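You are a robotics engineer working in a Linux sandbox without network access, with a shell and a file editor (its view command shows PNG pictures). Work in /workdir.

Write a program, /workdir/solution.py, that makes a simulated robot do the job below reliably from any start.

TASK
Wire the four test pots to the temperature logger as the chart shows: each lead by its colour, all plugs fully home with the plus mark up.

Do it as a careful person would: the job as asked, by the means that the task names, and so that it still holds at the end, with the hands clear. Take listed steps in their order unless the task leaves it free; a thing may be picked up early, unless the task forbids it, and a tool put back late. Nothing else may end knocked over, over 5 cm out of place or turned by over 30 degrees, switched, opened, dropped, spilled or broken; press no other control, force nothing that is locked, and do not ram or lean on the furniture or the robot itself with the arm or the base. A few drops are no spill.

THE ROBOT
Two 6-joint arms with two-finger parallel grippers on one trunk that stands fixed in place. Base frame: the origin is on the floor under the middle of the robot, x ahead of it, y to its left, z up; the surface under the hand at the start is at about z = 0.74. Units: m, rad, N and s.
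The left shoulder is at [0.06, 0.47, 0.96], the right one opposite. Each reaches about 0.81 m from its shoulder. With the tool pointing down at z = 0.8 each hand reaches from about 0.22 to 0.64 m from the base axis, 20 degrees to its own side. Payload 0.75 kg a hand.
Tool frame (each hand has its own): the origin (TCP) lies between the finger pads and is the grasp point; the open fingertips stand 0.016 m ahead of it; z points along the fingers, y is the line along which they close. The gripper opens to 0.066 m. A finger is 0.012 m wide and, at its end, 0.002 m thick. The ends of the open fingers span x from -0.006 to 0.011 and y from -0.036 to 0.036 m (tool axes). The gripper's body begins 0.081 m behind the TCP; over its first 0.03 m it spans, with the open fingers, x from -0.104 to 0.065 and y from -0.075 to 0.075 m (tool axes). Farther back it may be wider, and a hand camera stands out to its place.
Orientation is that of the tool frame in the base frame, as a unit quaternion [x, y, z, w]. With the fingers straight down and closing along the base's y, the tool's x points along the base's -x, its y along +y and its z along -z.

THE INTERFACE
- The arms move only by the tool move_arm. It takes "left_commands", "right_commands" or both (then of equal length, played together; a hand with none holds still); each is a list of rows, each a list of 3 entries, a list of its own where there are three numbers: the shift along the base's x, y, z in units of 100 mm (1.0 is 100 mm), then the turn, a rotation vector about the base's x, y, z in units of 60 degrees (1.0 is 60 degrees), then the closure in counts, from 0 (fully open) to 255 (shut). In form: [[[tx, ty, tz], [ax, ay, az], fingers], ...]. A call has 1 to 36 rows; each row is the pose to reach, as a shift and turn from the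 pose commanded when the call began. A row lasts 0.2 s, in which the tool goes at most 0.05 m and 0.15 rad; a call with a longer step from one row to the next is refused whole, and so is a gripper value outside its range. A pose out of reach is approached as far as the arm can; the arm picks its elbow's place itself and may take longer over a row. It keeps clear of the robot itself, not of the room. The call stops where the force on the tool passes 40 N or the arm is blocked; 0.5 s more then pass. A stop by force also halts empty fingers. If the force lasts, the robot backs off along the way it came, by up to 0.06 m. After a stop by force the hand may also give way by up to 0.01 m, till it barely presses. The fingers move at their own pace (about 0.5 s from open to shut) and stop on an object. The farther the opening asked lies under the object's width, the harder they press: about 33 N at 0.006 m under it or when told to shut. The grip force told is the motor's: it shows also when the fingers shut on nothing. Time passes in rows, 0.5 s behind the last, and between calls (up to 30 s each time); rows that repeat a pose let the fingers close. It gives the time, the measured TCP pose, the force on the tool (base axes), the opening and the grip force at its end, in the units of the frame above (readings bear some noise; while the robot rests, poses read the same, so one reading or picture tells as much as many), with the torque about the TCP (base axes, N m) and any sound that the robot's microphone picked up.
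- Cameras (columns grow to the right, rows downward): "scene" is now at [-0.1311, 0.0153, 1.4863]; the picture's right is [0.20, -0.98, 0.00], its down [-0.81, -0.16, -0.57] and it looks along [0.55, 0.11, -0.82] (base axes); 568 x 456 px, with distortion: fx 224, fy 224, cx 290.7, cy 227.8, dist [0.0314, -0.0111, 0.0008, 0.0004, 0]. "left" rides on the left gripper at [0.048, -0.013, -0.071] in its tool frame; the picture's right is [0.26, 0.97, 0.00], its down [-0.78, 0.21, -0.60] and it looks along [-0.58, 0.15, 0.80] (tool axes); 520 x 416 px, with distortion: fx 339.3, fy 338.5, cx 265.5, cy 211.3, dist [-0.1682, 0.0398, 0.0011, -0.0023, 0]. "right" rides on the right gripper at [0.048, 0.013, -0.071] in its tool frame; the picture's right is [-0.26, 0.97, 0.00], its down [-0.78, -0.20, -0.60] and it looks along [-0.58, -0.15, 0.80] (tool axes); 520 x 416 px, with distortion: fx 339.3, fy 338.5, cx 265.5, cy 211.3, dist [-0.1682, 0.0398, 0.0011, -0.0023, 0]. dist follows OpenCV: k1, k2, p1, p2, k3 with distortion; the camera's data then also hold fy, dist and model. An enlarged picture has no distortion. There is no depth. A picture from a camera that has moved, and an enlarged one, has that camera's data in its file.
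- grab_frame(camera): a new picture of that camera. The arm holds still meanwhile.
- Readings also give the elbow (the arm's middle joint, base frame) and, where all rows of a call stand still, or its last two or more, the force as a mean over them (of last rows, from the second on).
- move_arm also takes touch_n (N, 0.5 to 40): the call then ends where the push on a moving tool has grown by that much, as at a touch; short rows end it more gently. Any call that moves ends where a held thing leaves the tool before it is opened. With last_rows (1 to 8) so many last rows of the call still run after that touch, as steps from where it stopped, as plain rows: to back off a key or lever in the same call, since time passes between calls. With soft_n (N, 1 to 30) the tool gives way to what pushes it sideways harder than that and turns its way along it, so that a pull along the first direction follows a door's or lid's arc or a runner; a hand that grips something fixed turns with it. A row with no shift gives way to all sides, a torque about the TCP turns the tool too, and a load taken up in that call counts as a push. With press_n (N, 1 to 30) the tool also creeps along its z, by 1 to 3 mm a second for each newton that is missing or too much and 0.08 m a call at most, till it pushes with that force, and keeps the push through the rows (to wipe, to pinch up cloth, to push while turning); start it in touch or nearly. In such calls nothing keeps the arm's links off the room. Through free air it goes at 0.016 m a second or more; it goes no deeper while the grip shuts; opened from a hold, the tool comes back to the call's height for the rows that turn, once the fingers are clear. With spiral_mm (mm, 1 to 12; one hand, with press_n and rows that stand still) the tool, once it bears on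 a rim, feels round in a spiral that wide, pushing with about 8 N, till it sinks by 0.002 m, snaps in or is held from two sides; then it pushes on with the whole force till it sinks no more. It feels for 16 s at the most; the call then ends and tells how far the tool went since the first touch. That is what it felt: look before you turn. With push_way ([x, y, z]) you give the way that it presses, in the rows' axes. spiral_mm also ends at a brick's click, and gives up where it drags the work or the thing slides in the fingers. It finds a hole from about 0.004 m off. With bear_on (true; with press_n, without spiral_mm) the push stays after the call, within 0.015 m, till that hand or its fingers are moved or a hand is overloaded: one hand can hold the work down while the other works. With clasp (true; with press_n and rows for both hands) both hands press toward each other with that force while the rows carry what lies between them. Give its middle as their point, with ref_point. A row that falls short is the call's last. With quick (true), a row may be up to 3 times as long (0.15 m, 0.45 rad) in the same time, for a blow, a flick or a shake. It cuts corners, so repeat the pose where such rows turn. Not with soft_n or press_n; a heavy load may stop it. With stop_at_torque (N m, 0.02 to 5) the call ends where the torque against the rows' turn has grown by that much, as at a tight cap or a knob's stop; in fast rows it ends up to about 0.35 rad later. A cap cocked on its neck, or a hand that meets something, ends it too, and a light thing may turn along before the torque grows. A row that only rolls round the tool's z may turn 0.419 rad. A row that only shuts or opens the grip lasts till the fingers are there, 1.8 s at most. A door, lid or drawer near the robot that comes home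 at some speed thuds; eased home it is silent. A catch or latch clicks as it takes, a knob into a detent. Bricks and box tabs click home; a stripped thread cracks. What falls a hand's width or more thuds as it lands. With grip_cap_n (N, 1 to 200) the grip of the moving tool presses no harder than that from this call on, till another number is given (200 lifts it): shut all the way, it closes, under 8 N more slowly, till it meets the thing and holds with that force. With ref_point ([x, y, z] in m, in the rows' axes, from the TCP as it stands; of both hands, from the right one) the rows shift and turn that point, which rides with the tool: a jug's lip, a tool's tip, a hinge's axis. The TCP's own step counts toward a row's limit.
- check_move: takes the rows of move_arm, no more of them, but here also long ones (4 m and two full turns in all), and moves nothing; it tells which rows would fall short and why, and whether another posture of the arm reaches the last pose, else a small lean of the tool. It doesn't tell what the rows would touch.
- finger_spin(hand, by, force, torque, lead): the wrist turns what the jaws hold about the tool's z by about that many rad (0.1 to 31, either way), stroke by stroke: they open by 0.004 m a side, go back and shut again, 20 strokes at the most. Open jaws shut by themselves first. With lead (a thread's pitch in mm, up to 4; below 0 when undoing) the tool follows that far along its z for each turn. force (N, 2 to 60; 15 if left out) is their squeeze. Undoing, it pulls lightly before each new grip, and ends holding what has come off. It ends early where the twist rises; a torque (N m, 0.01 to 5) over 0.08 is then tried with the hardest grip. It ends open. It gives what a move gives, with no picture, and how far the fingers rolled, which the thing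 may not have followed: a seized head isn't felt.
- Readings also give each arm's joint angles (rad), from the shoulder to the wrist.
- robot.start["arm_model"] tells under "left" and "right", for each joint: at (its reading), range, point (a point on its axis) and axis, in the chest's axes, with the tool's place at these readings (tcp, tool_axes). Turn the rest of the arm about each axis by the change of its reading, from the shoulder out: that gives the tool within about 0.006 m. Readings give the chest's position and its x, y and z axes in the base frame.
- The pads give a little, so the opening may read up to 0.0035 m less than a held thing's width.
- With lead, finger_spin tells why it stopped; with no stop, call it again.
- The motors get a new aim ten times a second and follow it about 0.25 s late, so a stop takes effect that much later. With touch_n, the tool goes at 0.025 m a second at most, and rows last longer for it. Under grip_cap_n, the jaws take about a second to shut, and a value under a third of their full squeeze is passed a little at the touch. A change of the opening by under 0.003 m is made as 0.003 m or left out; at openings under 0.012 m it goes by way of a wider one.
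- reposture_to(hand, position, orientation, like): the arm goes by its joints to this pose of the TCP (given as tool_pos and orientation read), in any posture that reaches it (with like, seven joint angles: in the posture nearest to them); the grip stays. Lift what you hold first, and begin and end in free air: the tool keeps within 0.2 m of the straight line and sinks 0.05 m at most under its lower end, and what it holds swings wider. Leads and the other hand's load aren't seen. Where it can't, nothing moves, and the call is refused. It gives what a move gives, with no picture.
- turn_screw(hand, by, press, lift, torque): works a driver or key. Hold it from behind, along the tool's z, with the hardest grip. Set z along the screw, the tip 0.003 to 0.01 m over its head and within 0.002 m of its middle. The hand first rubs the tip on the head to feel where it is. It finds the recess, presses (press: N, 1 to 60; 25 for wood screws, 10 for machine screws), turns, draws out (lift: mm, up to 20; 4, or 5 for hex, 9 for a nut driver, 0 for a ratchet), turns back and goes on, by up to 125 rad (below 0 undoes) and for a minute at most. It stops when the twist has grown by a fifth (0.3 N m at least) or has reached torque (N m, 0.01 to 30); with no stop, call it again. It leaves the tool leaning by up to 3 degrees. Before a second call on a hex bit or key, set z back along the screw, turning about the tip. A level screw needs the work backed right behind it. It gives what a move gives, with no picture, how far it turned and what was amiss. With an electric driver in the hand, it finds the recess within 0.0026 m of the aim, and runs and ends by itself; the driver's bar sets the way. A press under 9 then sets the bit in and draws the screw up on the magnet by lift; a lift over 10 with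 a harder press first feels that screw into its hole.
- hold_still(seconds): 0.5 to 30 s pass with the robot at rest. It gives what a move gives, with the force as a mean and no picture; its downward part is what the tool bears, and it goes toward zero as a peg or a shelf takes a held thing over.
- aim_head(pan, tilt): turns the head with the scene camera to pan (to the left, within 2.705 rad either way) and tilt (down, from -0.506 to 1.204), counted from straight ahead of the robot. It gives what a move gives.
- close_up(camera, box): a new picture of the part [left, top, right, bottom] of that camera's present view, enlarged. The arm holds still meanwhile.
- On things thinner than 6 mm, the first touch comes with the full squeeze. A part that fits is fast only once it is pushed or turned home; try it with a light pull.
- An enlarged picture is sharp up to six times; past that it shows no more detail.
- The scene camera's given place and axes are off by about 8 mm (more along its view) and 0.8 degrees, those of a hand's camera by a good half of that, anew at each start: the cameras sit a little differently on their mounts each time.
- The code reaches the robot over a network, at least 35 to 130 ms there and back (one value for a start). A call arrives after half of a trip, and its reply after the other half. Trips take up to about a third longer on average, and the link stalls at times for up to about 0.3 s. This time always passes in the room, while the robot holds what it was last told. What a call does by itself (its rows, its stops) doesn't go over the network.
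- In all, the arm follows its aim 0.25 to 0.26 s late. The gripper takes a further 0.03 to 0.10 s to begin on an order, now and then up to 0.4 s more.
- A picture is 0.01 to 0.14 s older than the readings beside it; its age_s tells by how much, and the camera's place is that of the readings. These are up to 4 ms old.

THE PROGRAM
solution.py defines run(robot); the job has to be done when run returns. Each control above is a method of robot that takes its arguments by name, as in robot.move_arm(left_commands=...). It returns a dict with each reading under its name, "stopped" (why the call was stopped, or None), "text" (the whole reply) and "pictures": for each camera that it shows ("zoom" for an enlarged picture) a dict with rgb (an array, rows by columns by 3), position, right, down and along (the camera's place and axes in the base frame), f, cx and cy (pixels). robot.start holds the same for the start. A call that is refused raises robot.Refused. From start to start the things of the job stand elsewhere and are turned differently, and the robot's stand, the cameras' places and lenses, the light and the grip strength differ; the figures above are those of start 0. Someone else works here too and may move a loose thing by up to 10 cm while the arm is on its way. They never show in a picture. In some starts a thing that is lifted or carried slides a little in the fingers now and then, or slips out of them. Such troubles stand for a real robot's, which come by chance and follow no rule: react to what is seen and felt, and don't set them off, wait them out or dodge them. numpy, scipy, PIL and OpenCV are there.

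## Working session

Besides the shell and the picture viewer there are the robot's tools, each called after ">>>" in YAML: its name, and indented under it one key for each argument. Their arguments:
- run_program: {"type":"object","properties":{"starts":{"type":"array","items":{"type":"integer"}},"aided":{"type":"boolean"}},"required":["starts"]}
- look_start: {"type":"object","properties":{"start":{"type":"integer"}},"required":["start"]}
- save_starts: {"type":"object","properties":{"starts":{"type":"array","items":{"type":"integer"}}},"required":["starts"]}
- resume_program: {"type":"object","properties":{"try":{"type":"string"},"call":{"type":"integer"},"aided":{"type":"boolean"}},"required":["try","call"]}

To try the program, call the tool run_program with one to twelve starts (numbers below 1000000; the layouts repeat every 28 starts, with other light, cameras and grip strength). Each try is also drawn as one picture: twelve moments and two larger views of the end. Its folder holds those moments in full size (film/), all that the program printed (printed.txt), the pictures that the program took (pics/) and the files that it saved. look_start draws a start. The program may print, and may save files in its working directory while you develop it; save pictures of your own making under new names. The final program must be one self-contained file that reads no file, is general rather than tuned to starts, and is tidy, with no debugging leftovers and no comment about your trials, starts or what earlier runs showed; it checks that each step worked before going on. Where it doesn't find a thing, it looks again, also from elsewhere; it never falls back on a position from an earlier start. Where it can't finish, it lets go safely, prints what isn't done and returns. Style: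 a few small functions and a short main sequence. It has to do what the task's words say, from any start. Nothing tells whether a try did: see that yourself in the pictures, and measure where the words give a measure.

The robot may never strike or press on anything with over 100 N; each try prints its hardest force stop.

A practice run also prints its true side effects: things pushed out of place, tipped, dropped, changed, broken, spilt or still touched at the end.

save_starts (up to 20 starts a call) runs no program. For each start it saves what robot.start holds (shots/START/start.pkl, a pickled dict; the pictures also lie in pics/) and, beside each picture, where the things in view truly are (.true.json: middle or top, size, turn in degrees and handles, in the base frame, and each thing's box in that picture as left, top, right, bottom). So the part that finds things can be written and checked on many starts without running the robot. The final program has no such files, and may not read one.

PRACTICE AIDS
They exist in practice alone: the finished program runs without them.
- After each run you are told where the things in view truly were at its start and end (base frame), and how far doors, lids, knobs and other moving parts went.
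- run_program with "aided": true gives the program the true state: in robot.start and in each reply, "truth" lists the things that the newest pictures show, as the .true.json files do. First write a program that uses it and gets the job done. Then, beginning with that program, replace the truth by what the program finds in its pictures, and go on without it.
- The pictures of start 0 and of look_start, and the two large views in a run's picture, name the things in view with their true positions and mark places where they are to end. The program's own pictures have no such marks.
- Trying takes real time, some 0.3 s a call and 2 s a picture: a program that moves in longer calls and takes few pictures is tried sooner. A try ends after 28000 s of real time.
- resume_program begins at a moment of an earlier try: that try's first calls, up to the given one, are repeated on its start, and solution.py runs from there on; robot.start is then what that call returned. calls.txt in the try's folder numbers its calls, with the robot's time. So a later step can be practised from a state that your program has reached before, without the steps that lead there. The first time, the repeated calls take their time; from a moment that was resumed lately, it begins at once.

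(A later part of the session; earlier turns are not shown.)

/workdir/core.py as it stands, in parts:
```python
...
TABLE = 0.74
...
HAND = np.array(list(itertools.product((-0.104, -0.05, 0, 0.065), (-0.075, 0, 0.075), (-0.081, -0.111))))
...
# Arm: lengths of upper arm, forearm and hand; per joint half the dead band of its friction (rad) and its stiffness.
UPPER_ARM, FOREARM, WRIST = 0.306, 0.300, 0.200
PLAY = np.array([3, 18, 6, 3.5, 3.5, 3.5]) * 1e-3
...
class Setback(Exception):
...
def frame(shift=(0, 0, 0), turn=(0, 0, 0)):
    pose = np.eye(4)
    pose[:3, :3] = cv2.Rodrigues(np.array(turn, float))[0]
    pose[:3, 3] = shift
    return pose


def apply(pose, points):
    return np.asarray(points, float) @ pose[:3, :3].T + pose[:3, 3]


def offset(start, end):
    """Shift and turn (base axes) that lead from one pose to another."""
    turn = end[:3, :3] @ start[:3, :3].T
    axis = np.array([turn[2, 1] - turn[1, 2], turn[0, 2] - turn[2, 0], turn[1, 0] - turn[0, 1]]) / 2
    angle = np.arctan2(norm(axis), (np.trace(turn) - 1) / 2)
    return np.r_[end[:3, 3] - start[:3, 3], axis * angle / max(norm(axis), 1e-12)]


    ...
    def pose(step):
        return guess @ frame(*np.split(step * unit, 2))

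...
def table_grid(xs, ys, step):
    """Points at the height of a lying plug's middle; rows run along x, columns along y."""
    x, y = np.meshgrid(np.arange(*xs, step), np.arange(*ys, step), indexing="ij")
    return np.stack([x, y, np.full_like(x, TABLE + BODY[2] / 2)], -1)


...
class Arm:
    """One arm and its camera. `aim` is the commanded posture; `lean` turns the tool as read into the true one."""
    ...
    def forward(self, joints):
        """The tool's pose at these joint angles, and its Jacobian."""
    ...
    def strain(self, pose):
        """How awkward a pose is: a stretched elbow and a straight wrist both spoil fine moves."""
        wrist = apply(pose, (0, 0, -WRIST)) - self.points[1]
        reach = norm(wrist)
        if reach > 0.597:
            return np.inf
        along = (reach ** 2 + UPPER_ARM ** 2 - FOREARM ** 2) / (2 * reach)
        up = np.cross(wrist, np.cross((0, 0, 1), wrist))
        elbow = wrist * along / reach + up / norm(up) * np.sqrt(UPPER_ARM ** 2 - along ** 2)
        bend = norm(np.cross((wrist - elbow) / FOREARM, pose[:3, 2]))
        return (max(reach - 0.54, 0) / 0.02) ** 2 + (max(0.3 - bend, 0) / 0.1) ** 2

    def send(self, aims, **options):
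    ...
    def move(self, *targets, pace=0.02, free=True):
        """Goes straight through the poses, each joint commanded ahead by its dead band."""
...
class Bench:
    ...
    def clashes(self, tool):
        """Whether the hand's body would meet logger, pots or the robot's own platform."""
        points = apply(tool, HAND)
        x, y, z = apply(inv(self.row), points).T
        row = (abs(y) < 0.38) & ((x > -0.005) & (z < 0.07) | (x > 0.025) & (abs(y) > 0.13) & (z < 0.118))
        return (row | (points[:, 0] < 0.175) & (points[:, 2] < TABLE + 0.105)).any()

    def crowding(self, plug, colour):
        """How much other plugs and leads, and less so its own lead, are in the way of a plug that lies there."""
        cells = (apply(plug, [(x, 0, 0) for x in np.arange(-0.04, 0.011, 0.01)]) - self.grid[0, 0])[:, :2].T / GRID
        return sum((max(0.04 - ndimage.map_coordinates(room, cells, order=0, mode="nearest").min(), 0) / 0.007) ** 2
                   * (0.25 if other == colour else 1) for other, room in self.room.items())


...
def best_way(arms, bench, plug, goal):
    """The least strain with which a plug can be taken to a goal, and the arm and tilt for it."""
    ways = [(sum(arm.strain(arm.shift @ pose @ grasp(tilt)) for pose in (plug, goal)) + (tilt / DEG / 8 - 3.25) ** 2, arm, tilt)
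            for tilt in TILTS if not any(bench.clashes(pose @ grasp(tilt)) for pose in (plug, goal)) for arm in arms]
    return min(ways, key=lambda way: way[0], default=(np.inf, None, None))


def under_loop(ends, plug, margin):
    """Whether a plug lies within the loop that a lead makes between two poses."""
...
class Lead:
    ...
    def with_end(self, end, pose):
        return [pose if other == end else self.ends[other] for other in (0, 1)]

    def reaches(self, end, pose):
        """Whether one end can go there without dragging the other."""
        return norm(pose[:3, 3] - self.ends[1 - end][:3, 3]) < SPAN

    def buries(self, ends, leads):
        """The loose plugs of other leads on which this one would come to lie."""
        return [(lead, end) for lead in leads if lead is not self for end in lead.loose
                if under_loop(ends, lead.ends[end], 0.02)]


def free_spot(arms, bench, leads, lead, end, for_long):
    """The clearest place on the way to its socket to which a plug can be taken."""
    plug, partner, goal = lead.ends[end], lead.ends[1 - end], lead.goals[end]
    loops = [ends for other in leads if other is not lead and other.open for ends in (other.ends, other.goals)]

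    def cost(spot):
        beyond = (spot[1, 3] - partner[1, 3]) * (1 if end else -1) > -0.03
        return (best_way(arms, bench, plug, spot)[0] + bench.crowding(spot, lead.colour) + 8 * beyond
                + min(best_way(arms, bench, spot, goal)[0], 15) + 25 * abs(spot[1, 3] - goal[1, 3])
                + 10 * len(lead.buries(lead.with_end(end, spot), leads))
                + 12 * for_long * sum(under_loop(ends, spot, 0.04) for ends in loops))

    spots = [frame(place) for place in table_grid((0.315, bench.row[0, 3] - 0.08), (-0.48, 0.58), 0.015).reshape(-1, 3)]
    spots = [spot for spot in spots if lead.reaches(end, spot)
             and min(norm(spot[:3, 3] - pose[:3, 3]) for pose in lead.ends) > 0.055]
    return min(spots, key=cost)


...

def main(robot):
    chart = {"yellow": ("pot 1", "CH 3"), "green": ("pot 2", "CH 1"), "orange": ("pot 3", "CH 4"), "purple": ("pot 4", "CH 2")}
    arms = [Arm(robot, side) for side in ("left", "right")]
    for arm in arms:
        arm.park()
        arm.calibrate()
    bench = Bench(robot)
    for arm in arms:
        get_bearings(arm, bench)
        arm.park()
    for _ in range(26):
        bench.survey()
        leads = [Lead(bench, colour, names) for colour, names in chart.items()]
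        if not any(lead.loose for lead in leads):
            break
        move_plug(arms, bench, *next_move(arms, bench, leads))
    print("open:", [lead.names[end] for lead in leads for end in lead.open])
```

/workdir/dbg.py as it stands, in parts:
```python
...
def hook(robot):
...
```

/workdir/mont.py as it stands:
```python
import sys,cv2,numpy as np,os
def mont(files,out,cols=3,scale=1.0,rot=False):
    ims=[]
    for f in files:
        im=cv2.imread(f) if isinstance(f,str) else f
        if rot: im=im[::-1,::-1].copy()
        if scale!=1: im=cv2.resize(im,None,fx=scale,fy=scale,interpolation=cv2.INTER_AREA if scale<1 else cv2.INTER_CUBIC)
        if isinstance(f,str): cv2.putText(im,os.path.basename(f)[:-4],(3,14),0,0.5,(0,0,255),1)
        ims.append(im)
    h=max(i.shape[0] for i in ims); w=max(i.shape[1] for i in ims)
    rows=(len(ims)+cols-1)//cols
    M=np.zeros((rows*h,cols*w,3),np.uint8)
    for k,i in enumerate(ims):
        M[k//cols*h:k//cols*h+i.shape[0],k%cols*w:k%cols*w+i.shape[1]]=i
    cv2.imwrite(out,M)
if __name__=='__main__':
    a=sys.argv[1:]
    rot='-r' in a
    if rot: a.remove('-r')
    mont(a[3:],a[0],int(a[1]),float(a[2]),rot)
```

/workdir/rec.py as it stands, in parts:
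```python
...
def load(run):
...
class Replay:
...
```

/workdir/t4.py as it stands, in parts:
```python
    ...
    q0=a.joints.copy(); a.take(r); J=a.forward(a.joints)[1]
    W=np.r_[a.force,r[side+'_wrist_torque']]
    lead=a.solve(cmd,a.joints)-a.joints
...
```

```bash
cd /workdir; python3 - <<'E'
s=open('core.py').read()
a=s.index('def free_spot'); b=s.index('def main(')
s=s[:a]+'''def best_spot(arms, bench, leads, lead, end, for_long):
    """The clearest place on the way to its socket to which a plug can be taken, and what that move is worth."""
    plug, partner, goal = lead.ends[end], lead.ends[1 - end], lead.goals[end]
    loops = [ends for other in leads if other is not lead and other.open for ends in (other.ends, other.goals)]

    def remoteness(pose):
        return min(best_way(arms, bench, pose, goal)[0], 15) + 70 * abs(pose[1, 3] - goal[1, 3])

    def cost(spot):
        crossed = (spot[1, 3] - partner[1, 3]) * (1 if end else -1) > -0.03
        return (best_way(arms, bench, plug, spot)[0] + remoteness(spot) + bench.crowding(spot, lead.colour)
                + 25 * crossed + 20 * len(lead.buries(lead.with_end(end, spot), leads))
                + 25 * for_long * sum(under_loop(ends, spot, 0.035) for ends in loops))

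    spots = [frame(place) for place in table_grid((0.31, bench.row[0, 3] - 0.08), (-0.48, 0.58), 0.015).reshape(-1, 3)]
    spot = min((spot for spot in spots if lead.reaches(end, spot)
                and min(norm(spot[:3, 3] - pose[:3, 3]) for pose in lead.ends) > 0.055), key=cost)
    return remoteness(plug) - cost(spot), lead, end, spot


def next_move(arms, bench, leads):
    """The lead and end to move next, and the spot for it if it can't go into its socket yet."""
    def rank(lead, end):
        """Wide leads go first, logger's end foremost, as their shallow loops leave room for handing over."""
        if norm(lead.goals[0][:3, 3] - lead.goals[1][:3, 3]) > 0.25:
            return 0, lead.names[end].startswith("pot")
        return 1 + len(lead.buries(lead.goals, leads)), sum(abs(lead.ends[i][1, 3] - lead.goals[i][1, 3]) for i in (0, 1))

    loose = [(lead, end) for lead in leads for end in lead.loose]
    due = [plug for plug in loose if rank(*plug) == min(rank(*other) for other in loose)]
    in_the_way = []
    for lead, end in due:
        goal = lead.goals[end]
        if lead.reaches(end, goal) and best_way(arms, bench, lead.ends[end], goal)[0] < np.inf:
            buried = lead.buries(lead.with_end(end, goal), leads)
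            if not buried:
                return lead, end, None
            in_the_way += buried
    moves = [best_spot(arms, bench, leads, *plug, bool(in_the_way)) for plug in in_the_way or due]
    return max(moves, key=lambda move: move[0])[1:]


'''+s[b:]
s=s.replace('''        """Whether the hand's body would meet logger, pots or the robot's own platform."""
        points = apply(tool, HAND)
        x, y, z = apply(inv(self.row), points).T
        row = (abs(y) < 0.38) & ((x > -0.005) & (z < 0.07) | (x > 0.025) & (abs(y) > 0.13) & (z < 0.118))
        return (row | (points[:, 0] < 0.175) & (points[:, 2] < TABLE + 0.105)).any()
''','''        """Whether the hand's body would meet logger or pots."""
        x, y, z = apply(inv(self.row) @ tool, HAND).T
        return ((abs(y) < 0.38) & ((x > -0.005) & (z < 0.07) | (x > 0.025) & (abs(y) > 0.13) & (z < 0.118))).any()
''')
s=s.replace('''        """How awkward a pose is: a stretched elbow and a straight wrist both spoil fine moves."""
        wrist = apply(pose, (0, 0, -WRIST)) - self.points[1]
        reach = norm(wrist)
        if reach > 0.597:
''','''        """How awkward a pose is: by a stretched elbow, a straight wrist, or the hand's nearness to the robot's platform."""
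        wrist = apply(pose, (0, 0, -WRIST)) - self.points[1]
        reach, room = norm(wrist), apply(pose, HAND)[:, 0].min() - PLATFORM
        if reach > 0.597 or room < 0:
''')
s=s.replace('''(max(0.3 - bend, 0) / 0.1) ** 2
''','''(max(0.3 - bend, 0) / 0.1) ** 2 + (max(0.035 - room, 0) / 0.012) ** 2
''')
s=s.replace('''UPPER_ARM, FOREARM''','''PLATFORM = 0.165
UPPER_ARM, FOREARM''',1)
open('core.py','w').write(s)
E
python3 t12.py $(seq 0 27)
```

```text
0 11 pL>CH2 yR>CH3 yL>pot1 pR>pot4(9) gL>32,6 gR>32,0 gL>pot2 gR>CH1 oR>34,9 oL>CH4 oR>pot3(5) 7s
1 13 yR>CH3 pL>36,6 pL>CH2 yL>pot1 pR>pot4 gL>34,6 gR>34,0 gL>pot2 gR>CH1 oR>32,-1 oL>34,5 oL>CH4 oR>pot3 11s
2 13 yR>CH3 pL>39,6 pL>CH2 yL>pot1 pR>pot4 oR>32,-3 oL>34,3 oL>CH4 oR>pot3 gL>34,2 gR>31,-4 gL>pot2 gR>CH1 10s
3 12 yR>CH3 pL>CH2 yL>pot1 gL>32,9(4) pR>pot4 gR>34,3 gL>pot2 gR>CH1 oR>34,8 oL>32,-4 oL>CH4 oR>pot3 8s
4 12 yR>CH3 pL>CH2 yL>pot1 pR>pot4 gL>32,6 gR>34,0 gL>pot2 gR>CH1 oR>34,-1 oL>34,5 oL>CH4 oR>pot3 9s
5 12 yR>CH3 pL>CH2 pR>pot4 oR>32,-6 oL>37,3 yL>pot1 oL>CH4 oR>pot3 gL>34,2 gR>32,-4 gL>pot2 gR>CH1 8s
6 13 yR>CH3 pL>39,6 pL>CH2 pR>pot4 oR>32,-6 oL>45,-3 yL>pot1 oL>CH4 oR>pot3 gL>34,0 gR>34,6 gL>pot2 gR>CH1 10s
7 15 yR>CH3(5) pL>34,5 pL>CH2 oL>37,33 gL>32,-24 pR>pot4 oR>31,-4(inf) yL>pot1 oL>34,2 oL>CH4 oR>pot3 gL>32,6 gR>34,0 gL>pot2 gR>CH1 14s
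8 13 pL>CH2 yR>CH3 yL>pot1 gR>36,-24 gL>31,11(11) pR>pot4 gR>32,5 gL>pot2 gR>CH1 oR>32,-3 oL>34,3 oL>CH4 oR>pot3 10s
9 13 yR>CH3 pL>CH2 pR>pot4 oR>32,26 yL>pot1 oR>32,5 oL>34,11 oL>CH4(8) oR>pot3 gL>34,0 gR>32,6 gL>pot2 gR>CH1 10s
10 14 pL>34,-1 yR>31,9 pL>CH2 yR>CH3(8) yL>pot1 pR>pot4 gL>32,6 gR>34,0 gL>pot2 gR>CH1 oR>34,5 oL>32,-4 oL>CH4 oR>pot3 15s
11 16 yR>34,8 pL>CH2 yR>CH3 oL>32,29 gR>32,-19 oR>31,15 yL>pot1 gL>32,9(6) pR>pot4 oR>32,-6 gR>34,3 gL>pot2 gR>CH1 oL>34,0 oL>CH4 oR>pot3 25s
12 12 yR>CH3 pL>CH2 yL>pot1 pR>pot4 gL>34,6 gR>34,0 gL>pot2 gR>CH1 oR>32,-1 oL>34,5 oL>CH4 oR>pot3 9s
13 13 yR>CH3(4) pL>42,6(4) pL>CH2 yL>pot1 pR>pot4 gL>32,6 gR>34,0 gL>pot2 gR>CH1 oL>34,3 oL>32,-4 oL>CH4 oR>pot3 10s
14 13 pL>CH2 yR>CH3 yL>pot1 gL>31,-18 pR>pot4 gL>34,3 gR>34,-3 gL>pot2 gR>CH1 oL>34,3 oL>31,9 oL>CH4(6) oR>pot3 11s
15 15 yR>34,8 pL>CH2 yR>CH3 oR>31,24 yL>pot1 gR>36,-27 gL>32,9(4) pR>pot4 gR>34,3 gL>pot2 gR>CH1 oR>34,2 oL>32,8 oL>CH4 oR>pot3 18s
16 13 yR>CH3 pL>39,6 pL>CH2 yL>pot1 pR>pot4 oR>36,5 oL>34,11 oL>CH4(8) oR>pot3 gL>31,-3 gR>34,6 gL>pot2 gR>CH1 10s
17 15 pL>CH2 pR>37,5 pR>34,-15 yR>CH3 gL>39,-24 pR>pot4 oR>34,36 yL>pot1 oR>36,6 oL>CH4 oR>pot3 gL>34,6 gR>45,-3 gL>pot2 gR>CH1 13s
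18 13 pL>CH2 pR>39,-21 yR>CH3 pR>pot4 oR>32,-3 yL>pot1 oL>36,3 oL>CH4 oR>pot3 gL>34,3 gR>32,-3 gL>pot2 gR>CH1 10s
19 14 pL>32,-1 yR>CH3 pL>CH2 pR>pot4 oR>31,24 yL>pot1 oR>34,2 oL>34,8 oL>CH4 oR>pot3 gR>34,2 gR>31,-4 gL>pot2 gR>CH1 14s
20 14 yR>CH3(5) pL>39,6 pL>CH2 gL>32,-27 pR>pot4 oR>31,0 yL>pot1 oL>36,5 oL>CH4 oR>pot3 gL>34,5 gR>34,-1 gL>pot2 gR>CH1 12s
21 14 yR>CH3 pL>CH2(9) oR>31,24 yL>pot1 gL>32,8 gR>34,-19 pR>pot4 gR>34,2 gL>pot2 gR>CH1 oR>32,8 oL>32,-4 oL>CH4 oR>pot3 16s
22 12 yR>CH3 pL>CH2 yL>pot1 gL>32,8 gR>36,0 pR>pot4 gL>pot2 gR>CH1 oR>32,8 oL>32,-4 oL>CH4 oR>pot3 8s
23 25 pL>34,2 pL>40,0 pL>32,2 pL>40,0 pL>32,2 pL>40,0 pL>32,2 pL>40,0 pL>32,2 pL>40,0 pL>32,2 pL>40,0 pL>32,2 pL>40,0 pL>32,2 pL>40,0 pL>32,2 pL>40,0 pL>32,2 pL>40,0 pL>32,2 pL>40,0 pL>32,2 pL>40,0 pL>32,2 74s
24 16 pL>CH2 pR>32,9 pR>36,-4 yR>CH3 yL>pot1 gR>31,-16 gL>36,-21 pR>pot4 gL>37,0 gR>37,-6 gR>CH1 gL>pot2 oR>37,24 oL>CH4 oR>37,-4 oR>pot3 7s
25 12 yR>CH3 pL>CH2(6) pR>pot4 oR>32,-7 oL>36,3 yL>pot1 oL>CH4 oR>pot3 gL>34,-1 gR>31,-7 gL>pot2 gR>CH1 7s
26 13 yR>CH3(4) pL>40,5 pL>CH2 yL>pot1 pR>pot4 gL>32,5 gR>34,-1 gL>pot2 gR>CH1 oR>36,8 oL>32,-4 oL>CH4 oR>pot3 9s
27 14 pR>34,-21(5) pL>CH2 yR>CH3 yL>pot1 gL>36,-30 pR>pot4 oR>34,2 oL>32,8 oL>CH4 oR>pot3 gL>34,0 gR>32,6 gL>pot2 gR>CH1 13s
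```

>>> run_program:
  starts: [4,3]

```text
start 4: the program crashed; ended at 84 s after 55 calls; force stops 2, the hardest at 40 N; side effects: none; picture: runs/013_start4/film.png
truly, at the start (base frame, m): yellow lead middle [0.353, 0.098, 0.743]; yellow plug middle [0.462, 0.12, 0.746], turned -97.0 degrees; yellow plug middle [0.454, 0.05, 0.746], turned -98.0 degrees; green lead middle [0.261, -0.271, 0.742]; green plug middle [0.362, -0.223, 0.746], turned -83.0 degrees; green plug middle [0.37, -0.293, 0.746], turned -83.0 degrees; orange lead middle [0.248, 0.368, 0.742]; orange plug middle [0.359, 0.37, 0.746], turned -107.0 degrees; orange plug middle [0.339, 0.303, 0.746], turned -107.0 degrees; purple lead middle [0.328, -0.051, 0.743]; purple plug middle [0.439, -0.038, 0.746], turned -101.0 degrees; purple plug middle [0.426, -0.106, 0.746], turned -101.0 degrees
truly, at the end (base frame, m): yellow lead middle [0.372, 0.072, 0.744]; yellow plug middle [0.462, 0.12, 0.746], turned -96.0 degrees; yellow plug middle [0.496, -0.008, 0.746], turned -112.0 degrees; green lead middle [0.261, -0.271, 0.742]; green plug middle [0.362, -0.223, 0.746], turned -83.0 degrees; green plug middle [0.37, -0.293, 0.746], turned -83.0 degrees; orange lead middle [0.248, 0.368, 0.742]; orange plug middle [0.359, 0.37, 0.746], turned -107.0 degrees; orange plug middle [0.339, 0.303, 0.746], turned -107.0 degrees; purple lead middle [0.328, -0.053, 0.743]; purple plug middle [0.439, -0.038, 0.746], turned -101.0 degrees; purple plug middle [0.426, -0.106, 0.746], turned -101.0 degrees
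^^^^^^^^^^^^^^^^^^^^^^
  File "/workdir/core.py", line 711, in plug_in
    arm.move(frame(-0.02 * socket[:3, 0]) @ arm.pose, socket @ stand_off @ inv(arm.held), pace=0.005)
    ~~~~~~~~^^^^^^^^^^^^^^^^^^^^^^^^^^^^^^^^^^^^^^^^^^^^^^^^^^^^^^^^^^^^^^^^^^^^^^^^^^^^^^^^^^^^^^^^^
  File "/workdir/core.py", line 476, in move
    self.send(aims[at:at + 36])
    ~~~~~~~~~^^^^^^^^^^^^^^^^^^
  File "/workdir/dbg.py", line 24, in g
    try: r=f(*a,**k)
           ~^^^^^^^^
  File "/workdir/core.py", line 460, in send
    raise Setback(f"the {self.side} arm was stopped: {self.stopped}")
core.Setback: the left arm was stopped: stopped in row 4 (left hand): the force on the tool passed its limit at 40 N (the readings are from after the stop); the commanded pose is now the measured one

During handling of the above exception, another exception occurred:

Traceback (most recent call last):
  File "solution.py", line 5, in run
    robot=Rec(robot); dbg.hook(robot); core.main(robot)
                                       ~~~~~~~~~^^^^^^^
  File "/workdir/core.py", line 843, in main
    move_plug(arms, bench, *next_move(arms, bench, leads))
    ~~~~~~~~~^^^^^^^^^^^^^^^^^^^^^^^^^^^^^^^^^^^^^^^^^^^^^
  File "/workdir/core.py", line 738, in move_plug
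    put_down(arm, arm.shift @ plug, arm.shift @ bench.row)
    ~~~~~~~~^^^^^^^^^^^^^^^^^^^^^^^^^^^^^^^^^^^^^^^^^^^^^^
  File "/workdir/dbg.py", line 24, in g
    try: r=f(*a,**k)
           ~^^^^^^^^
  File "/workdir/core.py", line 668, in put_down
    carry(arm, raised(spot, 0.015), row)
    ~~~~~^^^^^^^^^^^^^^^^^^^^^^^^^^^^^^^
  File "/workdir/core.py", line 664, in carry
    arm.move(*(pose @ inv(arm.held) for pose in (first, lift, over, goal)))
    ~~~~~~~~^^^^^^^^^^^^^^^^^^^^^^^^^^^^^^^^^^^^^^^^^^^^^^^^^^^^^^^^^^^^^^^
  File "/workdir/core.py", line 476, in move
    self.send(aims[at:at + 36])
    ~~~~~~~~~^^^^^^^^^^^^^^^^^^
  File "/workdir/dbg.py", line 24, in g
    try: r=f(*a,**k)
           ~^^^^^^^^
  File "/workdir/core.py", line 460, in send
    raise Setback(f"the {self.side} arm was stopped: {self.stopped}")
core.Setback: the left arm was stopped: stopped in row 3 (left hand): the force on the tool passed its limit at 40 N (the readings are from after the stop); the commanded pose is now the measured one

start 3: the program crashed; ended at 70 s after 48 calls; force stops 0; side effects: yellow lead b is still touched; picture: runs/013_start3/film.png
truly, at the start (base frame, m): yellow lead middle [0.382, 0.254, 0.743]; yellow plug middle [0.492, 0.279, 0.746], turned -95.0 degrees; yellow plug middle [0.481, 0.211, 0.746], turned -91.0 degrees; green lead middle [0.278, -0.241, 0.742]; green plug middle [0.383, -0.201, 0.746], turned -88.0 degrees; green plug middle [0.385, -0.271, 0.746], turned -88.0 degrees; orange lead middle [0.35, 0.359, 0.743]; orange plug middle [0.427, 0.435, 0.746], turned -66.0 degrees; orange plug middle [0.467, 0.373, 0.747], turned -67.0 degrees; purple lead middle [0.32, -0.047, 0.742]; purple plug middle [0.43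, -0.068, 0.746], turned -119.0 degrees; purple plug middle [0.396, -0.129, 0.746], turned -119.0 degrees
truly, at the end (base frame, m): yellow lead middle [0.399, 0.146, 0.749]; yellow plug middle [0.512, 0.006, 0.78], turned -91.0 degrees; green lead middle [0.278, -0.241, 0.742]; green plug middle [0.383, -0.201, 0.746], turned -88.0 degrees; green plug middle [0.385, -0.271, 0.746], turned -88.0 degrees; orange lead middle [0.346, 0.348, 0.743]; orange plug middle [0.427, 0.435, 0.746], turned -66.0 degrees; purple lead middle [0.32, -0.047, 0.742]; purple plug middle [0.43, -0.068, 0.746], turned -119.0 degrees; purple plug middle [0.396, -0.129, 0.746], turned -119.0 degrees; wiring chart middle [0.821, 0.068, 0.903], turned -91.0 degrees
Traceback (most recent call last):
  File "solution.py", line 5, in run
    robot=Rec(robot); dbg.hook(robot); core.main(robot)
                                       ~~~~~~~~~^^^^^^^
  File "/workdir/core.py", line 843, in main
    move_plug(arms, bench, *next_move(arms, bench, leads))
    ~~~~~~~~~^^^^^^^^^^^^^^^^^^^^^^^^^^^^^^^^^^^^^^^^^^^^^
  File "/workdir/core.py", line 740, in move_plug
    let_go(arm)
    ~~~~~~^^^^^
  File "/workdir/core.py", line 718, in let_go
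    arm.send([arm.joints] * 2)
    ~~~~~~~~^^^^^^^^^^^^^^^^^^
  File "/workdir/dbg.py", line 24, in g
    try: r=f(*a,**k)
           ~^^^^^^^^
  File "/workdir/core.py", line 457, in send
    self.take(self.robot.move_arm(**{self.side + "_commands": rows}, **options))
              ~~~~~~~~~~~~~~~~~~~^^^^^^^^^^^^^^^^^^^^^^^^^^^^^^^^^^^^^^^^^^^^^^
  File "/workdir/rec.py", line 11, in call
    r=getattr(s._r,name)(**kw); s.n+=1; s.last=r
Refused: row 1 steps farther than a row can; nothing moved
```

```bash
cd /workdir; cut -c1-170 runs/013_start4/log.txt; cut -c1-170 runs/013_start3/log.txt
```

```text
#9    sock 20 [-31.5 -25.1   2.6] [-1.2 -0.1 -5.3]
#9 bearings left [-28.8 -14.4   1.8] [ 0. -0. -0.] lean [-4.6  0.5 -2.9] mount [ 1.9 -0.8  3.7]
#12    sock 18 [-21.   10.8  -3.7] [ 3.5  2.1 -1.5]
#12 bearings right [-19.4   8.   -4. ] [-0.  0.  0.] lean [ 1.6 -1.2 -3.9] mount [ 0.3 -6.  -4.4]
#16 MOVE yellow CH 3 from [480.9  43. ] -10 to socket
#16  pick left yellow 36 [452.   28.7] -10
#18    plug [ 2.1  1.7 -1. ] [-0.  -0.   2.5] lean [-4.2  1.5 -3.2] q [1.54, -0.83, 0.58]
#20    plug [-1.2 -0.3 -0.3] [ 0.   0.  -0.1] lean [-4.4  1.2 -3.1] q [1.51, -0.9, 0.56]
#23    plug [-1.  -0.3 -0.3] [ 0.   0.  -0.2] lean [-4.4  0.9 -3. ] q [1.51, -0.95, 0.54]
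#26   held [-1.4  1.2 -0.1] [-0.3 -0.6  2.4] gap 0.0243
#27  line_up CH 3 q [1.31, -0.77, 0.78]
#28    sock 4 [1.  1.7 1.5] [ 0.3 -1.1  0.6] at [-95.6   1.7   2.1] [ 0.3  1.  -0.7]
#30    holes [2.  0.7 1. ] at [-62.6  -1.2  -1.8] [ 0.2  0.3 -0.1]
#32    holes [1.4 0.2 0.1] at [-43.   -1.1  -0.3] [-0.4  0.3  0.1]
#34    holes [0.1 0.3 0.6] at [-28.3  -0.1   0.2] [-0.2  0.2 -0.1]
#36    holes [-0.4  0.   0.1] at [-22.3  -0.1  -0.6] [ 0.1 -0.1 -0.2]
#40   entered [-10.    0.8  -0.3] [ 0.3 -0.1  0.2] [-10.5  13.5   2.2] held [-1.4  1.1 -0.1] [-0.3 -0.6  2.1] q [1.01, -0.69, 0.82]
#41    push [-8.1  2.1 -0.6] [ 0.4  0.2 -0.1] [-16.2   5.7   2.3] 
#42    push [-6.7  3.1 -0.2] [0.5 0.1 0.1] [-16.3  -1.5  -0.3] 
#43    push [-5.   3.4 -0.2] [ 0.5 -0.2 -0.2] [-17.9  -2.1  -1.3] 
#44    push [-4.2  3.5  0. ] [ 0.6 -0.2 -0.1] [-21.   -4.8  -1.7] 
#45    push [-3.7  3.4 -0. ] [ 0.7 -0.4 -0.3] [-17.8 -10.7  -1.3] 
#46    push [-2.5  3.3 -0.1] [ 0.6 -0.7 -0.1] [-23.3  -0.8   0.4] 
#47    push [-2.1  3.4 -0. ] [ 0.7 -0.8 -0.2] [-29.1   2.2  -1.7] 
#48 send FAILED the left arm was stopped: stopped in row 4 (left hand): the arm was blocked; the commanded pose is now the measured one
#48 push FAILED the left arm was stopped: stopped in row 4 (left hand): the arm was blocked; the commanded pose is now the measured one
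#48 press_home FAILED the left arm was stopped: stopped in row 4 (left hand): the arm was blocked; the commanded pose is now the measured one
#49 send FAILED the left arm was stopped: stopped in row 4 (left hand): the force on the tool passed its limit at 40 N (the readings are from after the stop); the command
#50 send FAILED the left arm was stopped: stopped in row 3 (left hand): the force on the tool passed its limit at 40 N (the readings are from after the stop); the command
#50 put_down FAILED the left arm was stopped: stopped in row 3 (left hand): the force on the tool passed its limit at 40 N (the readings are from after the stop); the com
#9    sock 18 [11.9 18.9 -4.4] [1.4 1.  0.8]
#9 bearings left [13.7 14.5 -2.1] [ 0.  0. -0.] lean [ 1.4 -1.3 -0.2] mount [-6.6  3.3  8.3]
#12    sock 17 [ 3.8 24.2  5.7] [ 1.7 -1.1  1.2]
#12 bearings right [ 3.9 19.   0.8] [-0.  0. -0.] lean [ 1.7  1.5 -0.1] mount [-1.7  0.9  5.9]
#16 MOVE yellow CH 3 from [489.2 202. ] 0 to socket
#16  pick left yellow 36 [502.9 216.5] 0
#18    plug [-1.5 -0.2 -0.9] [-0.  -0.  -0.5] lean [ 1.4 -3.7 -0.3] q [1.9, -1.02, 0.5]
#20    plug [-2.7 -0.1 -0.3] [ 0. -0. -1.] lean [ 0.9 -1.1  0.1] q [1.87, -0.95, 0.45]
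#23    plug [1.3 0.5 0.6] [0.  0.  0.2] lean [ 1.2 -0.9 -0.1] q [1.92, -1.23, 0.38]
#26   held [ 0.4  0.3 -0.1] [0.4 0.2 0.2] gap 0.0237
#27  line_up CH 3 q [1.28, -0.76, 0.87]
#28    sock 5 [-2.8 -1.  -2.3] [0.3 0.2 0.1] at [-92.9   3.5  -1.6] [ 0.3 -0.5 -0.2]
#30    holes [ 0.7  0.3 -0.1] at [-60.4   0.3  -0.5] [-0.1  0.1 -0.1]
#32    holes [ 0.7  0.4 -0.2] at [-41.4  -0.8   0. ] [-0.2  0.3 -0.1]
#34    holes [-0.   0.2 -0. ] at [-29.2   0.4  -0.6] [ 0.  -0.   0.2]
#36    holes [-0.9 -0.   0.1] at [-21.1   0.5  -0.5] [ 0.1 -0.2  0.1]
#40   entered [-13.7  -1.7  -0.4] [-0.   0.4  0.1] [-13.7  14.2   5.1] held [ 0.5  0.3 -0.1] [0.4 0.2 0.3] q [0.94, -0.64, 0.93]
#41    push [-7.4  0.5  0.2] [-0.1  0.3 -0.2] [-12.5  -0.7   0.2] 
#42    push [-5.9  0.7  0.2] [-0.1  0.2 -0.4] [ -6.3 -15.   -0.8] 
#43    push [-5.5  0.7  0.3] [-0.3  0.1 -0.3] [-16.5   7.1  -1.6] 
#44    push [-4.4  0.7  0.1] [-0.3 -0.2 -0.3] [-16.   -7.5  -0.3] 
#45    push [-3.8  0.9  0.5] [-0.3 -0.2 -0.4] [-18.3  -3.8  -1. ] 
#46    push [-2.5  1.1  1. ] [-0.1 -0.4 -0.4] [-25.7   7.1  -3.8] 
#47    push [0.3 0.9 1.2] [-0.1 -0.7 -0.9] [-26.6   1.   -2.9] snap
```

```bash
cd /workdir; cat > t13.py <<'E'
import core,dbg,rec,sys,os,numpy as np
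from core import *
os.makedirs('/tmp/w',exist_ok=True); os.chdir('/tmp/w')
R=rec.Replay(sys.argv[1]); dbg.hook(R)
s0=core.Arm.send
def send(s,aims,**k):
    try: s0(s,aims,**k)
    finally:
        if R.n>=int(sys.argv[2]): print(R.n,'lead',(aims[-1]-s.joints)*1000,'cart',offset(s.pose,s.forward(aims[-1])[0])*1000,'F',s.force,'T',np.array(R.last[s.side+'_wrist_torque'])*10,s.gap,s.heard)
core.Arm.send=send
try: core.main(R)
except BaseException as e: print(repr(e)[:100])
E
python3 t13.py 013_start4 36; python3 t13.py 013_start3 36; python3 - <<'E'
import sys; sys.path.insert(0,'/workdir')
import rec
L=rec.load('013_start4')
for i in (48,49,50): print(i,L[i][2]['text'][:700],'\n')
E
```

```text
37 lead [-3.9 15.6  0.4  0.5 -1.2 -2.3] cart [  0.4   3.7 -10.   13.8   8.5   1.6] F [-7.8 13.2  2.5] T [-2.  -1.1 -1.9] 0.024 
38 lead [-4.9 15.3 -1.8  6.2 -8.1 -7.5] cart [ 0.7  2.  -9.3  6.4  9.9 -3.1] F [-4.2  5.8  3.1] T [0.9 0.8 1.1] 0.024 
39 lead [ -1.  -16.8  -7.9   2.2  -0.9  -4. ] cart [  2.9  -3.9  13.4 -20.2 -12.3  -1.9] F [-1.   1.7 -3.9] T [ 0.3 -0.2 -0.3] 0.024 
40 lead [ -7.2  20.3 -12.6  11.6  -1.5 -14.3] cart [ 2.2  2.3 -9.4  8.1 11.7 -0.3] F [-10.5  13.5   2.2] T [-1.8 -1.1 -1.5] 0.024 
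41 lead [-47.8  20.1  -7.5 -15.7   9.3   6.5] cart [23.2 24.2 -9.1 21.9 -2.1 51.9] F [-16.2   5.7   2.3] T [-1.3  0.2 -2.8] 0.024 
42 lead [-75.5  17.1  -7.6 -25.9  11.2   5.6] cart [ 37.   37.3  -6.3  26.7 -10.9  75.8] F [-16.3  -1.5  -0.3] T [-1.3  4.1 -2.1] 0.024 
43 lead [-87.5  14.9 -12.  -25.2  15.2   3.5] cart [ 43.   42.5  -3.6  25.6 -13.1  88.9] F [-17.9  -2.1  -1.3] T [-1.8  4.4 -1.4] 0.024 
44 lead [-99.   12.   -7.8 -33.8   9.2   7.4] cart [ 48.8  47.7  -2.3  24.2 -19.9  96.5] F [-21.   -4.8  -1.7] T [-1.8  3.6 -1.5] 0.024 
45 lead [-104.6   11.1  -11.4  -37.2    8.1    9.3] cart [ 52.3  49.5  -0.1  20.5 -25.2 101.7] F [-17.8 -10.7  -1.3] T [-0.3  6.2  0.5] 0.024 
46 lead [-98.    4.8 -14.  -32.4   0.3  -1.7] cart [ 50.3  43.4   4.8  11.5 -29.4  83.8] F [-23.3  -0.8   0.4] T [1.4 6.4 1.6] 0.024 
47 lead [-112.4    3.   -17.5  -40.7    0.7    0.1] cart [ 58.2  49.9   7.9  11.3 -38.4  96.7] F [-29.1   2.2  -1.7] T [0.9 4.7 0.5] 0.024 
48 lead [-136.7   -1.3   -7.8  -42.9    0.4    0.2] cart [ 67.7  63.5   7.4  16.9 -36.7 120. ] F [  7.5 -13.1   1.4] T [1.5 0.3 2.3] 0.024 
CH 3: the left arm was stopped: stopped in row 4 (left hand): the arm was blocked; the commanded pose is now the measured one
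49 lead [ 148.1 -168.2  279.9  -62.9    8.9  235.5] cart [-92.5  -4.7  12.7 -14.   28.9  11.4] F [-3.3  7.7 -4.6] T [-0.5 -1.4  0. ] 0.024 
yellow lead: the left arm was stopped: stopped in row 4 (left hand): the force on the tool passed its limit at 40 N (the readings are from after the stop); the commanded pose is now the measured one
50 lead [ -18.2 -166.6  450.8 -186.4 -282.1  140. ] cart [ -41.2   50.4  -31.3   14.9   41.3 -150.7] F [-18.   12.6   4.5] T [3.2 1.2 1.8] 0.024 
51 lead [-0.1 -5.8  9.3 -4.7 -3.6  3. ] cart [-0.3  0.9  0.9  0.5 -1.9 -1.8] F [-20.7  16.9   5.1] T [1.6 0.3 0.5] 0.024 
52 lead [27.8 -5.  15.9  4.6  1.8  8.3] cart [-16.   -8.3  -2.9   3.1  10.4 -18.3] F [-7.6 12.2  2.5] T [-0.3  0.  -0.2] 0.04 
53 lead [ 30.1 -50.8  37.5   8.1   1.8  11. ] cart [-18.   -7.1  16.8 -21.    1.2 -17.6] F [  7.5 -12.8  -3.6] T [-2.2 -0.3 -1.6] 0.04 
54 lead [  3.4 -16.    1.3   2.8   4.8   0.9] cart [ -1.5  -1.5   8.9 -11.   -4.4   1.3] F [  5.7 -10.3  -3.9] T [-0.6  0.3 -0.1] 0.0659 
55 lead [ 11.5  -8.6  49.8 -29.2 -62.   -0.3] cart [ -1.8   2.6 -13.1  35.   -9.  -11. ] F [ 0.6 -1.3 -5.2] T [ 1.9 -2.4  0.6] 0.0659 
Setback('the left arm was stopped: stopped in row 3 (left hand): the force on the tool passed its li
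37 lead [-1.5 20.7 -8.1  3.2  5.1  0.6] cart [ -0.7   2.6 -10.5  12.5  10.7   6.2] F [-8.7 13.5  3.3] T [ 0.7 -0.7  0.1] 0.0237 
38 lead [-3.5 13.2  5.1 -3.1  3.9  8.2] cart [-0.3  5.5 -9.8 15.1  8.8 11.2] F [-10.5  15.2   2. ] T [-1.5 -1.5 -1.8] 0.0237 
39 lead [ -4.  -20.6  10.1   6.2   5.1  -6.4] cart [ 1.2  2.   8.7 -4.1  0.1  4.1] F [  7.7 -10.8  -3.3] T [-1.1 -0.8 -1.1] 0.0237 
40 lead [-11.   23.9 -15.6  -2.7  -0.1  -9.4] cart [ 5.5  4.7 -9.5 13.5  2.8  2.2] F [-13.7  14.2   5.1] T [-0.5 -1.5  0.2] 0.0237 
41 lead [-47.8  16.1  -6.2 -26.9  14.1   9. ] cart [ 23.3  26.4  -6.   28.6 -10.3  52.9] F [-12.5  -0.7   0.2] T [-0.1  3.2 -1.4] 0.0237 
42 lead [-59.3  13.9  -9.3 -35.2  17.8  13.4] cart [ 29.9  31.9  -2.9  29.3 -18.5  67. ] F [ -6.3 -15.   -0.8] T [ 0.4  2.6 -1.3] 0.0237 
43 lead [-40.1   8.3 -17.  -34.9   7.4   6.3] cart [ 23.9  18.6   3.5  14.3 -29.3  36.4] F [-16.5   7.1  -1.6] T [-2.1  1.8 -2.6] 0.0237 
44 lead [-72.4   9.2 -15.3 -37.2  14.7   0.7] cart [ 37.4  35.8   2.4  27.  -26.8  67.5] F [-16.   -7.5  -0.3] T [-2.6  3.2 -2.2] 0.0237 
45 lead [-69.2   6.3 -20.4 -43.7   8.9   3.8] cart [ 38.3  32.2   6.8  18.  -38.3  61.2] F [-18.3  -3.8  -1. ] T [ 2.   2.8 -0.2] 0.0237 
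46 lead [-74.9   2.2 -17.6 -48.5   2.4   7.3] cart [ 41.5  34.1   9.1  12.8 -44.7  64.4] F [-25.7   7.1  -3.8] T [ 0.6  4.  -1.2] 0.0237 
47 lead [-103.8    5.6  -12.   -51.5   14.5   14.4] cart [ 51.8  52.5   4.9  27.2 -37.6 104.6] F [-26.6   1.   -2.9] T [-2.8  3.9 -2.9] 0.0239 snap
48 lead [0. 0. 0. 0. 0. 0.] cart [-0.  0. -0. -0. -0. -0.] F [-26.6   1.   -2.9] T [-2.8  3.9 -2.9] 0.0239 snap
SystemExit('end of record')
48 time_s: 70.8
left_tool_pos: [0.4914, -0.0113, 0.7967]
left_orientation: [0.055, 0.943, -0.022, 0.329]
left_force: [7.5, -13.1, 1.4]
left_mean force: [-27.7, -4.46, -2.64]
left_wrist_torque: [0.15, 0.03, 0.23]
left_finger_gap: 0.024
left_grasp_force: 23.9
left_joint angles: [0.986, 0.993, 0.0, 0.991, -0.707, 0.815, 1.276]
left_elbow: [0.2168, 0.2331, 1.074]
right_tool_pos: [0.3032, -0.5362, 1.012]
right_orientation: [0.043, 0.999, 0.026, -0.008]
right_force: [-0.8, 0.5, -0.9]
right_mean force: [-0.99, 0.78, -0.07]
right_wrist_torque: [-0.07, -0.1, -0.01]
right_finger_gap: 0.0659
right_grasp_force: 0.0
right_joint angles: [-0.302, -0.319, 0.0, 2.065, 0.045, 1.428, -0.225]
right_elbow: [0.024,  

49 time_s: 72.1
left_tool_pos: [0.4902, -0.0109, 0.7971]
left_orientation: [0.057, 0.939, -0.029, 0.337]
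left_force: [-3.3, 7.7, -4.6]
left_wrist_torque: [-0.05, -0.14, 0.0]
left_finger_gap: 0.024
left_grasp_force: 23.4
left_joint angles: [0.99, 0.977, 0.0, 1.031, -0.742, 0.782, 1.314]
left_elbow: [0.215, 0.234, 1.0779]
right_tool_pos: [0.3031, -0.5363, 1.012]
right_orientation: [0.043, 0.999, 0.026, -0.008]
right_force: [-1.5, -0.4, -0.7]
right_wrist_torque: [-0.05, -0.08, -0.02]
right_finger_gap: 0.0659
right_grasp_force: 0.0
right_joint angles: [-0.302, -0.319, 0.0, 2.065, 0.045, 1.428, -0.225]
right_elbow: [0.024, -0.459, 1.2642]
left joints allow a turn about the tool's z of: [4.363, -1.74 

50 time_s: 73.1
left_tool_pos: [0.4717, -0.0195, 0.8005]
left_orientation: [0.064, 0.939, -0.034, 0.337]
left_force: [-18.0, 12.6, 4.5]
left_wrist_torque: [0.32, 0.12, 0.18]
left_finger_gap: 0.024
left_grasp_force: 23.9
left_joint angles: [1.023, 0.953, 0.0, 1.068, -0.754, 0.778, 1.347]
left_elbow: [0.205, 0.232, 1.085]
right_tool_pos: [0.3031, -0.5362, 1.0121]
right_orientation: [0.043, 0.999, 0.026, -0.008]
right_force: [-0.7, 1.0, -0.6]
right_wrist_torque: [-0.02, -0.01, -0.02]
right_finger_gap: 0.0659
right_grasp_force: 0.1
right_joint angles: [-0.302, -0.319, 0.0, 2.065, 0.045, 1.428, -0.225]
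right_elbow: [0.024, -0.459, 1.2642]
left joints allow a turn about the tool's z of: [4.363, -1.57 
```

```bash
cd /workdir; python3 - <<'E'
import rec,cv2,numpy as np
from mont import mont
L=rec.load('013_start4')
for i in (47,48,49,50): print(i,L[i][2].get('heard'),L[i][2]['left_tool_pos'],L[i][2].get('left_mean force'),L[i][2]['left_grasp_force'],list(L[i][2]['pictures']),L[i][2]['text'][-330:].replace('\n',' | '),'\n')
print(list(L[48][2]))
E
python3 mont.py v/m.png 3 1 runs/013_start4/ov/{028sock,034holes,036holes}.jpg runs/013_start3/ov/{028sock,034holes,036holes}.jpg
```

```text
47 None [0.4911, -0.0093, 0.7967] [-29.0, 2.14, -1.87] 23.7 [] p_force: 0.1 | right_joint angles: [-0.302, -0.319, 0.0, 2.065, 0.045, 1.428, -0.225] | right_elbow: [0.024, -0.459, 1.2642] | left joints allow a turn about the tool's z of: [4.189, -1.745] | chest position: [-0.0003, 0.0, 0.96] | chest axes: [[1.0, 0.0, 0.0002], [0.0, 1.0, 0.0001], [-0.0002, -0.0001, 1.0]] | head pan, tilt: [0.051, 0.749] 

48 None [0.4914, -0.0113, 0.7967] [-27.7, -4.46, -2.64] 23.9 [] 1.2642] | left joints allow a turn about the tool's z of: [4.189, -1.745] | chest position: [-0.0001, 0.0001, 0.96] | chest axes: [[1.0, 0.0001, 0.0001], [-0.0001, 1.0, 0.0], [-0.0001, 0.0, 1.0]] | head pan, tilt: [0.051, 0.749] | stops so far: 1 | stopped in row 4 (left hand): the arm was blocked; the commanded pose is now the measured one 

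49 None [0.4902, -0.0109, 0.7971] None 23.4 [] ion: [0.0001, 0.0, 0.96] | chest axes: [[1.0, 0.0, -0.0003], [0.0, 1.0, 0.0001], [0.0003, -0.0001, 1.0]] | head pan, tilt: [0.051, 0.749] | stops so far: 2, the hardest at 40 N | stopped in row 4 (left hand): the force on the tool passed its limit at 40 N (the readings are from after the stop); the commanded pose is now the measured one 

50 None [0.4717, -0.0195, 0.8005] None 23.9 [] on: [-0.0002, 0.0, 0.96] | chest axes: [[1.0, 0.0001, 0.0], [-0.0001, 1.0, 0.0001], [0.0, -0.0001, 1.0]] | head pan, tilt: [0.051, 0.749] | stops so far: 3, the hardest at 40 N | stopped in row 3 (left hand): the force on the tool passed its limit at 40 N (the readings are from after the stop); the commanded pose is now the measured one 

['stopped', 'text', 'time_s', 'left_tool_pos', 'left_orientation', 'left_force', 'left_mean force', 'left_wrist_torque', 'left_finger_gap', 'left_grasp_force', 'left_joint angles', 'left_elbow', 'right_tool_pos', 'right_orientation', 'right_force', 'right_mean force', 'right_wrist_torque', 'right_finger_gap', 'right_grasp_force', 'right_joint angles', 'right_elbow', "left joints allow a turn about the tool's z of", 'chest position', 'chest axes', 'head pan, tilt', 'stops so far', 'stopped in row 4 (left hand)', 'pictures']
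```

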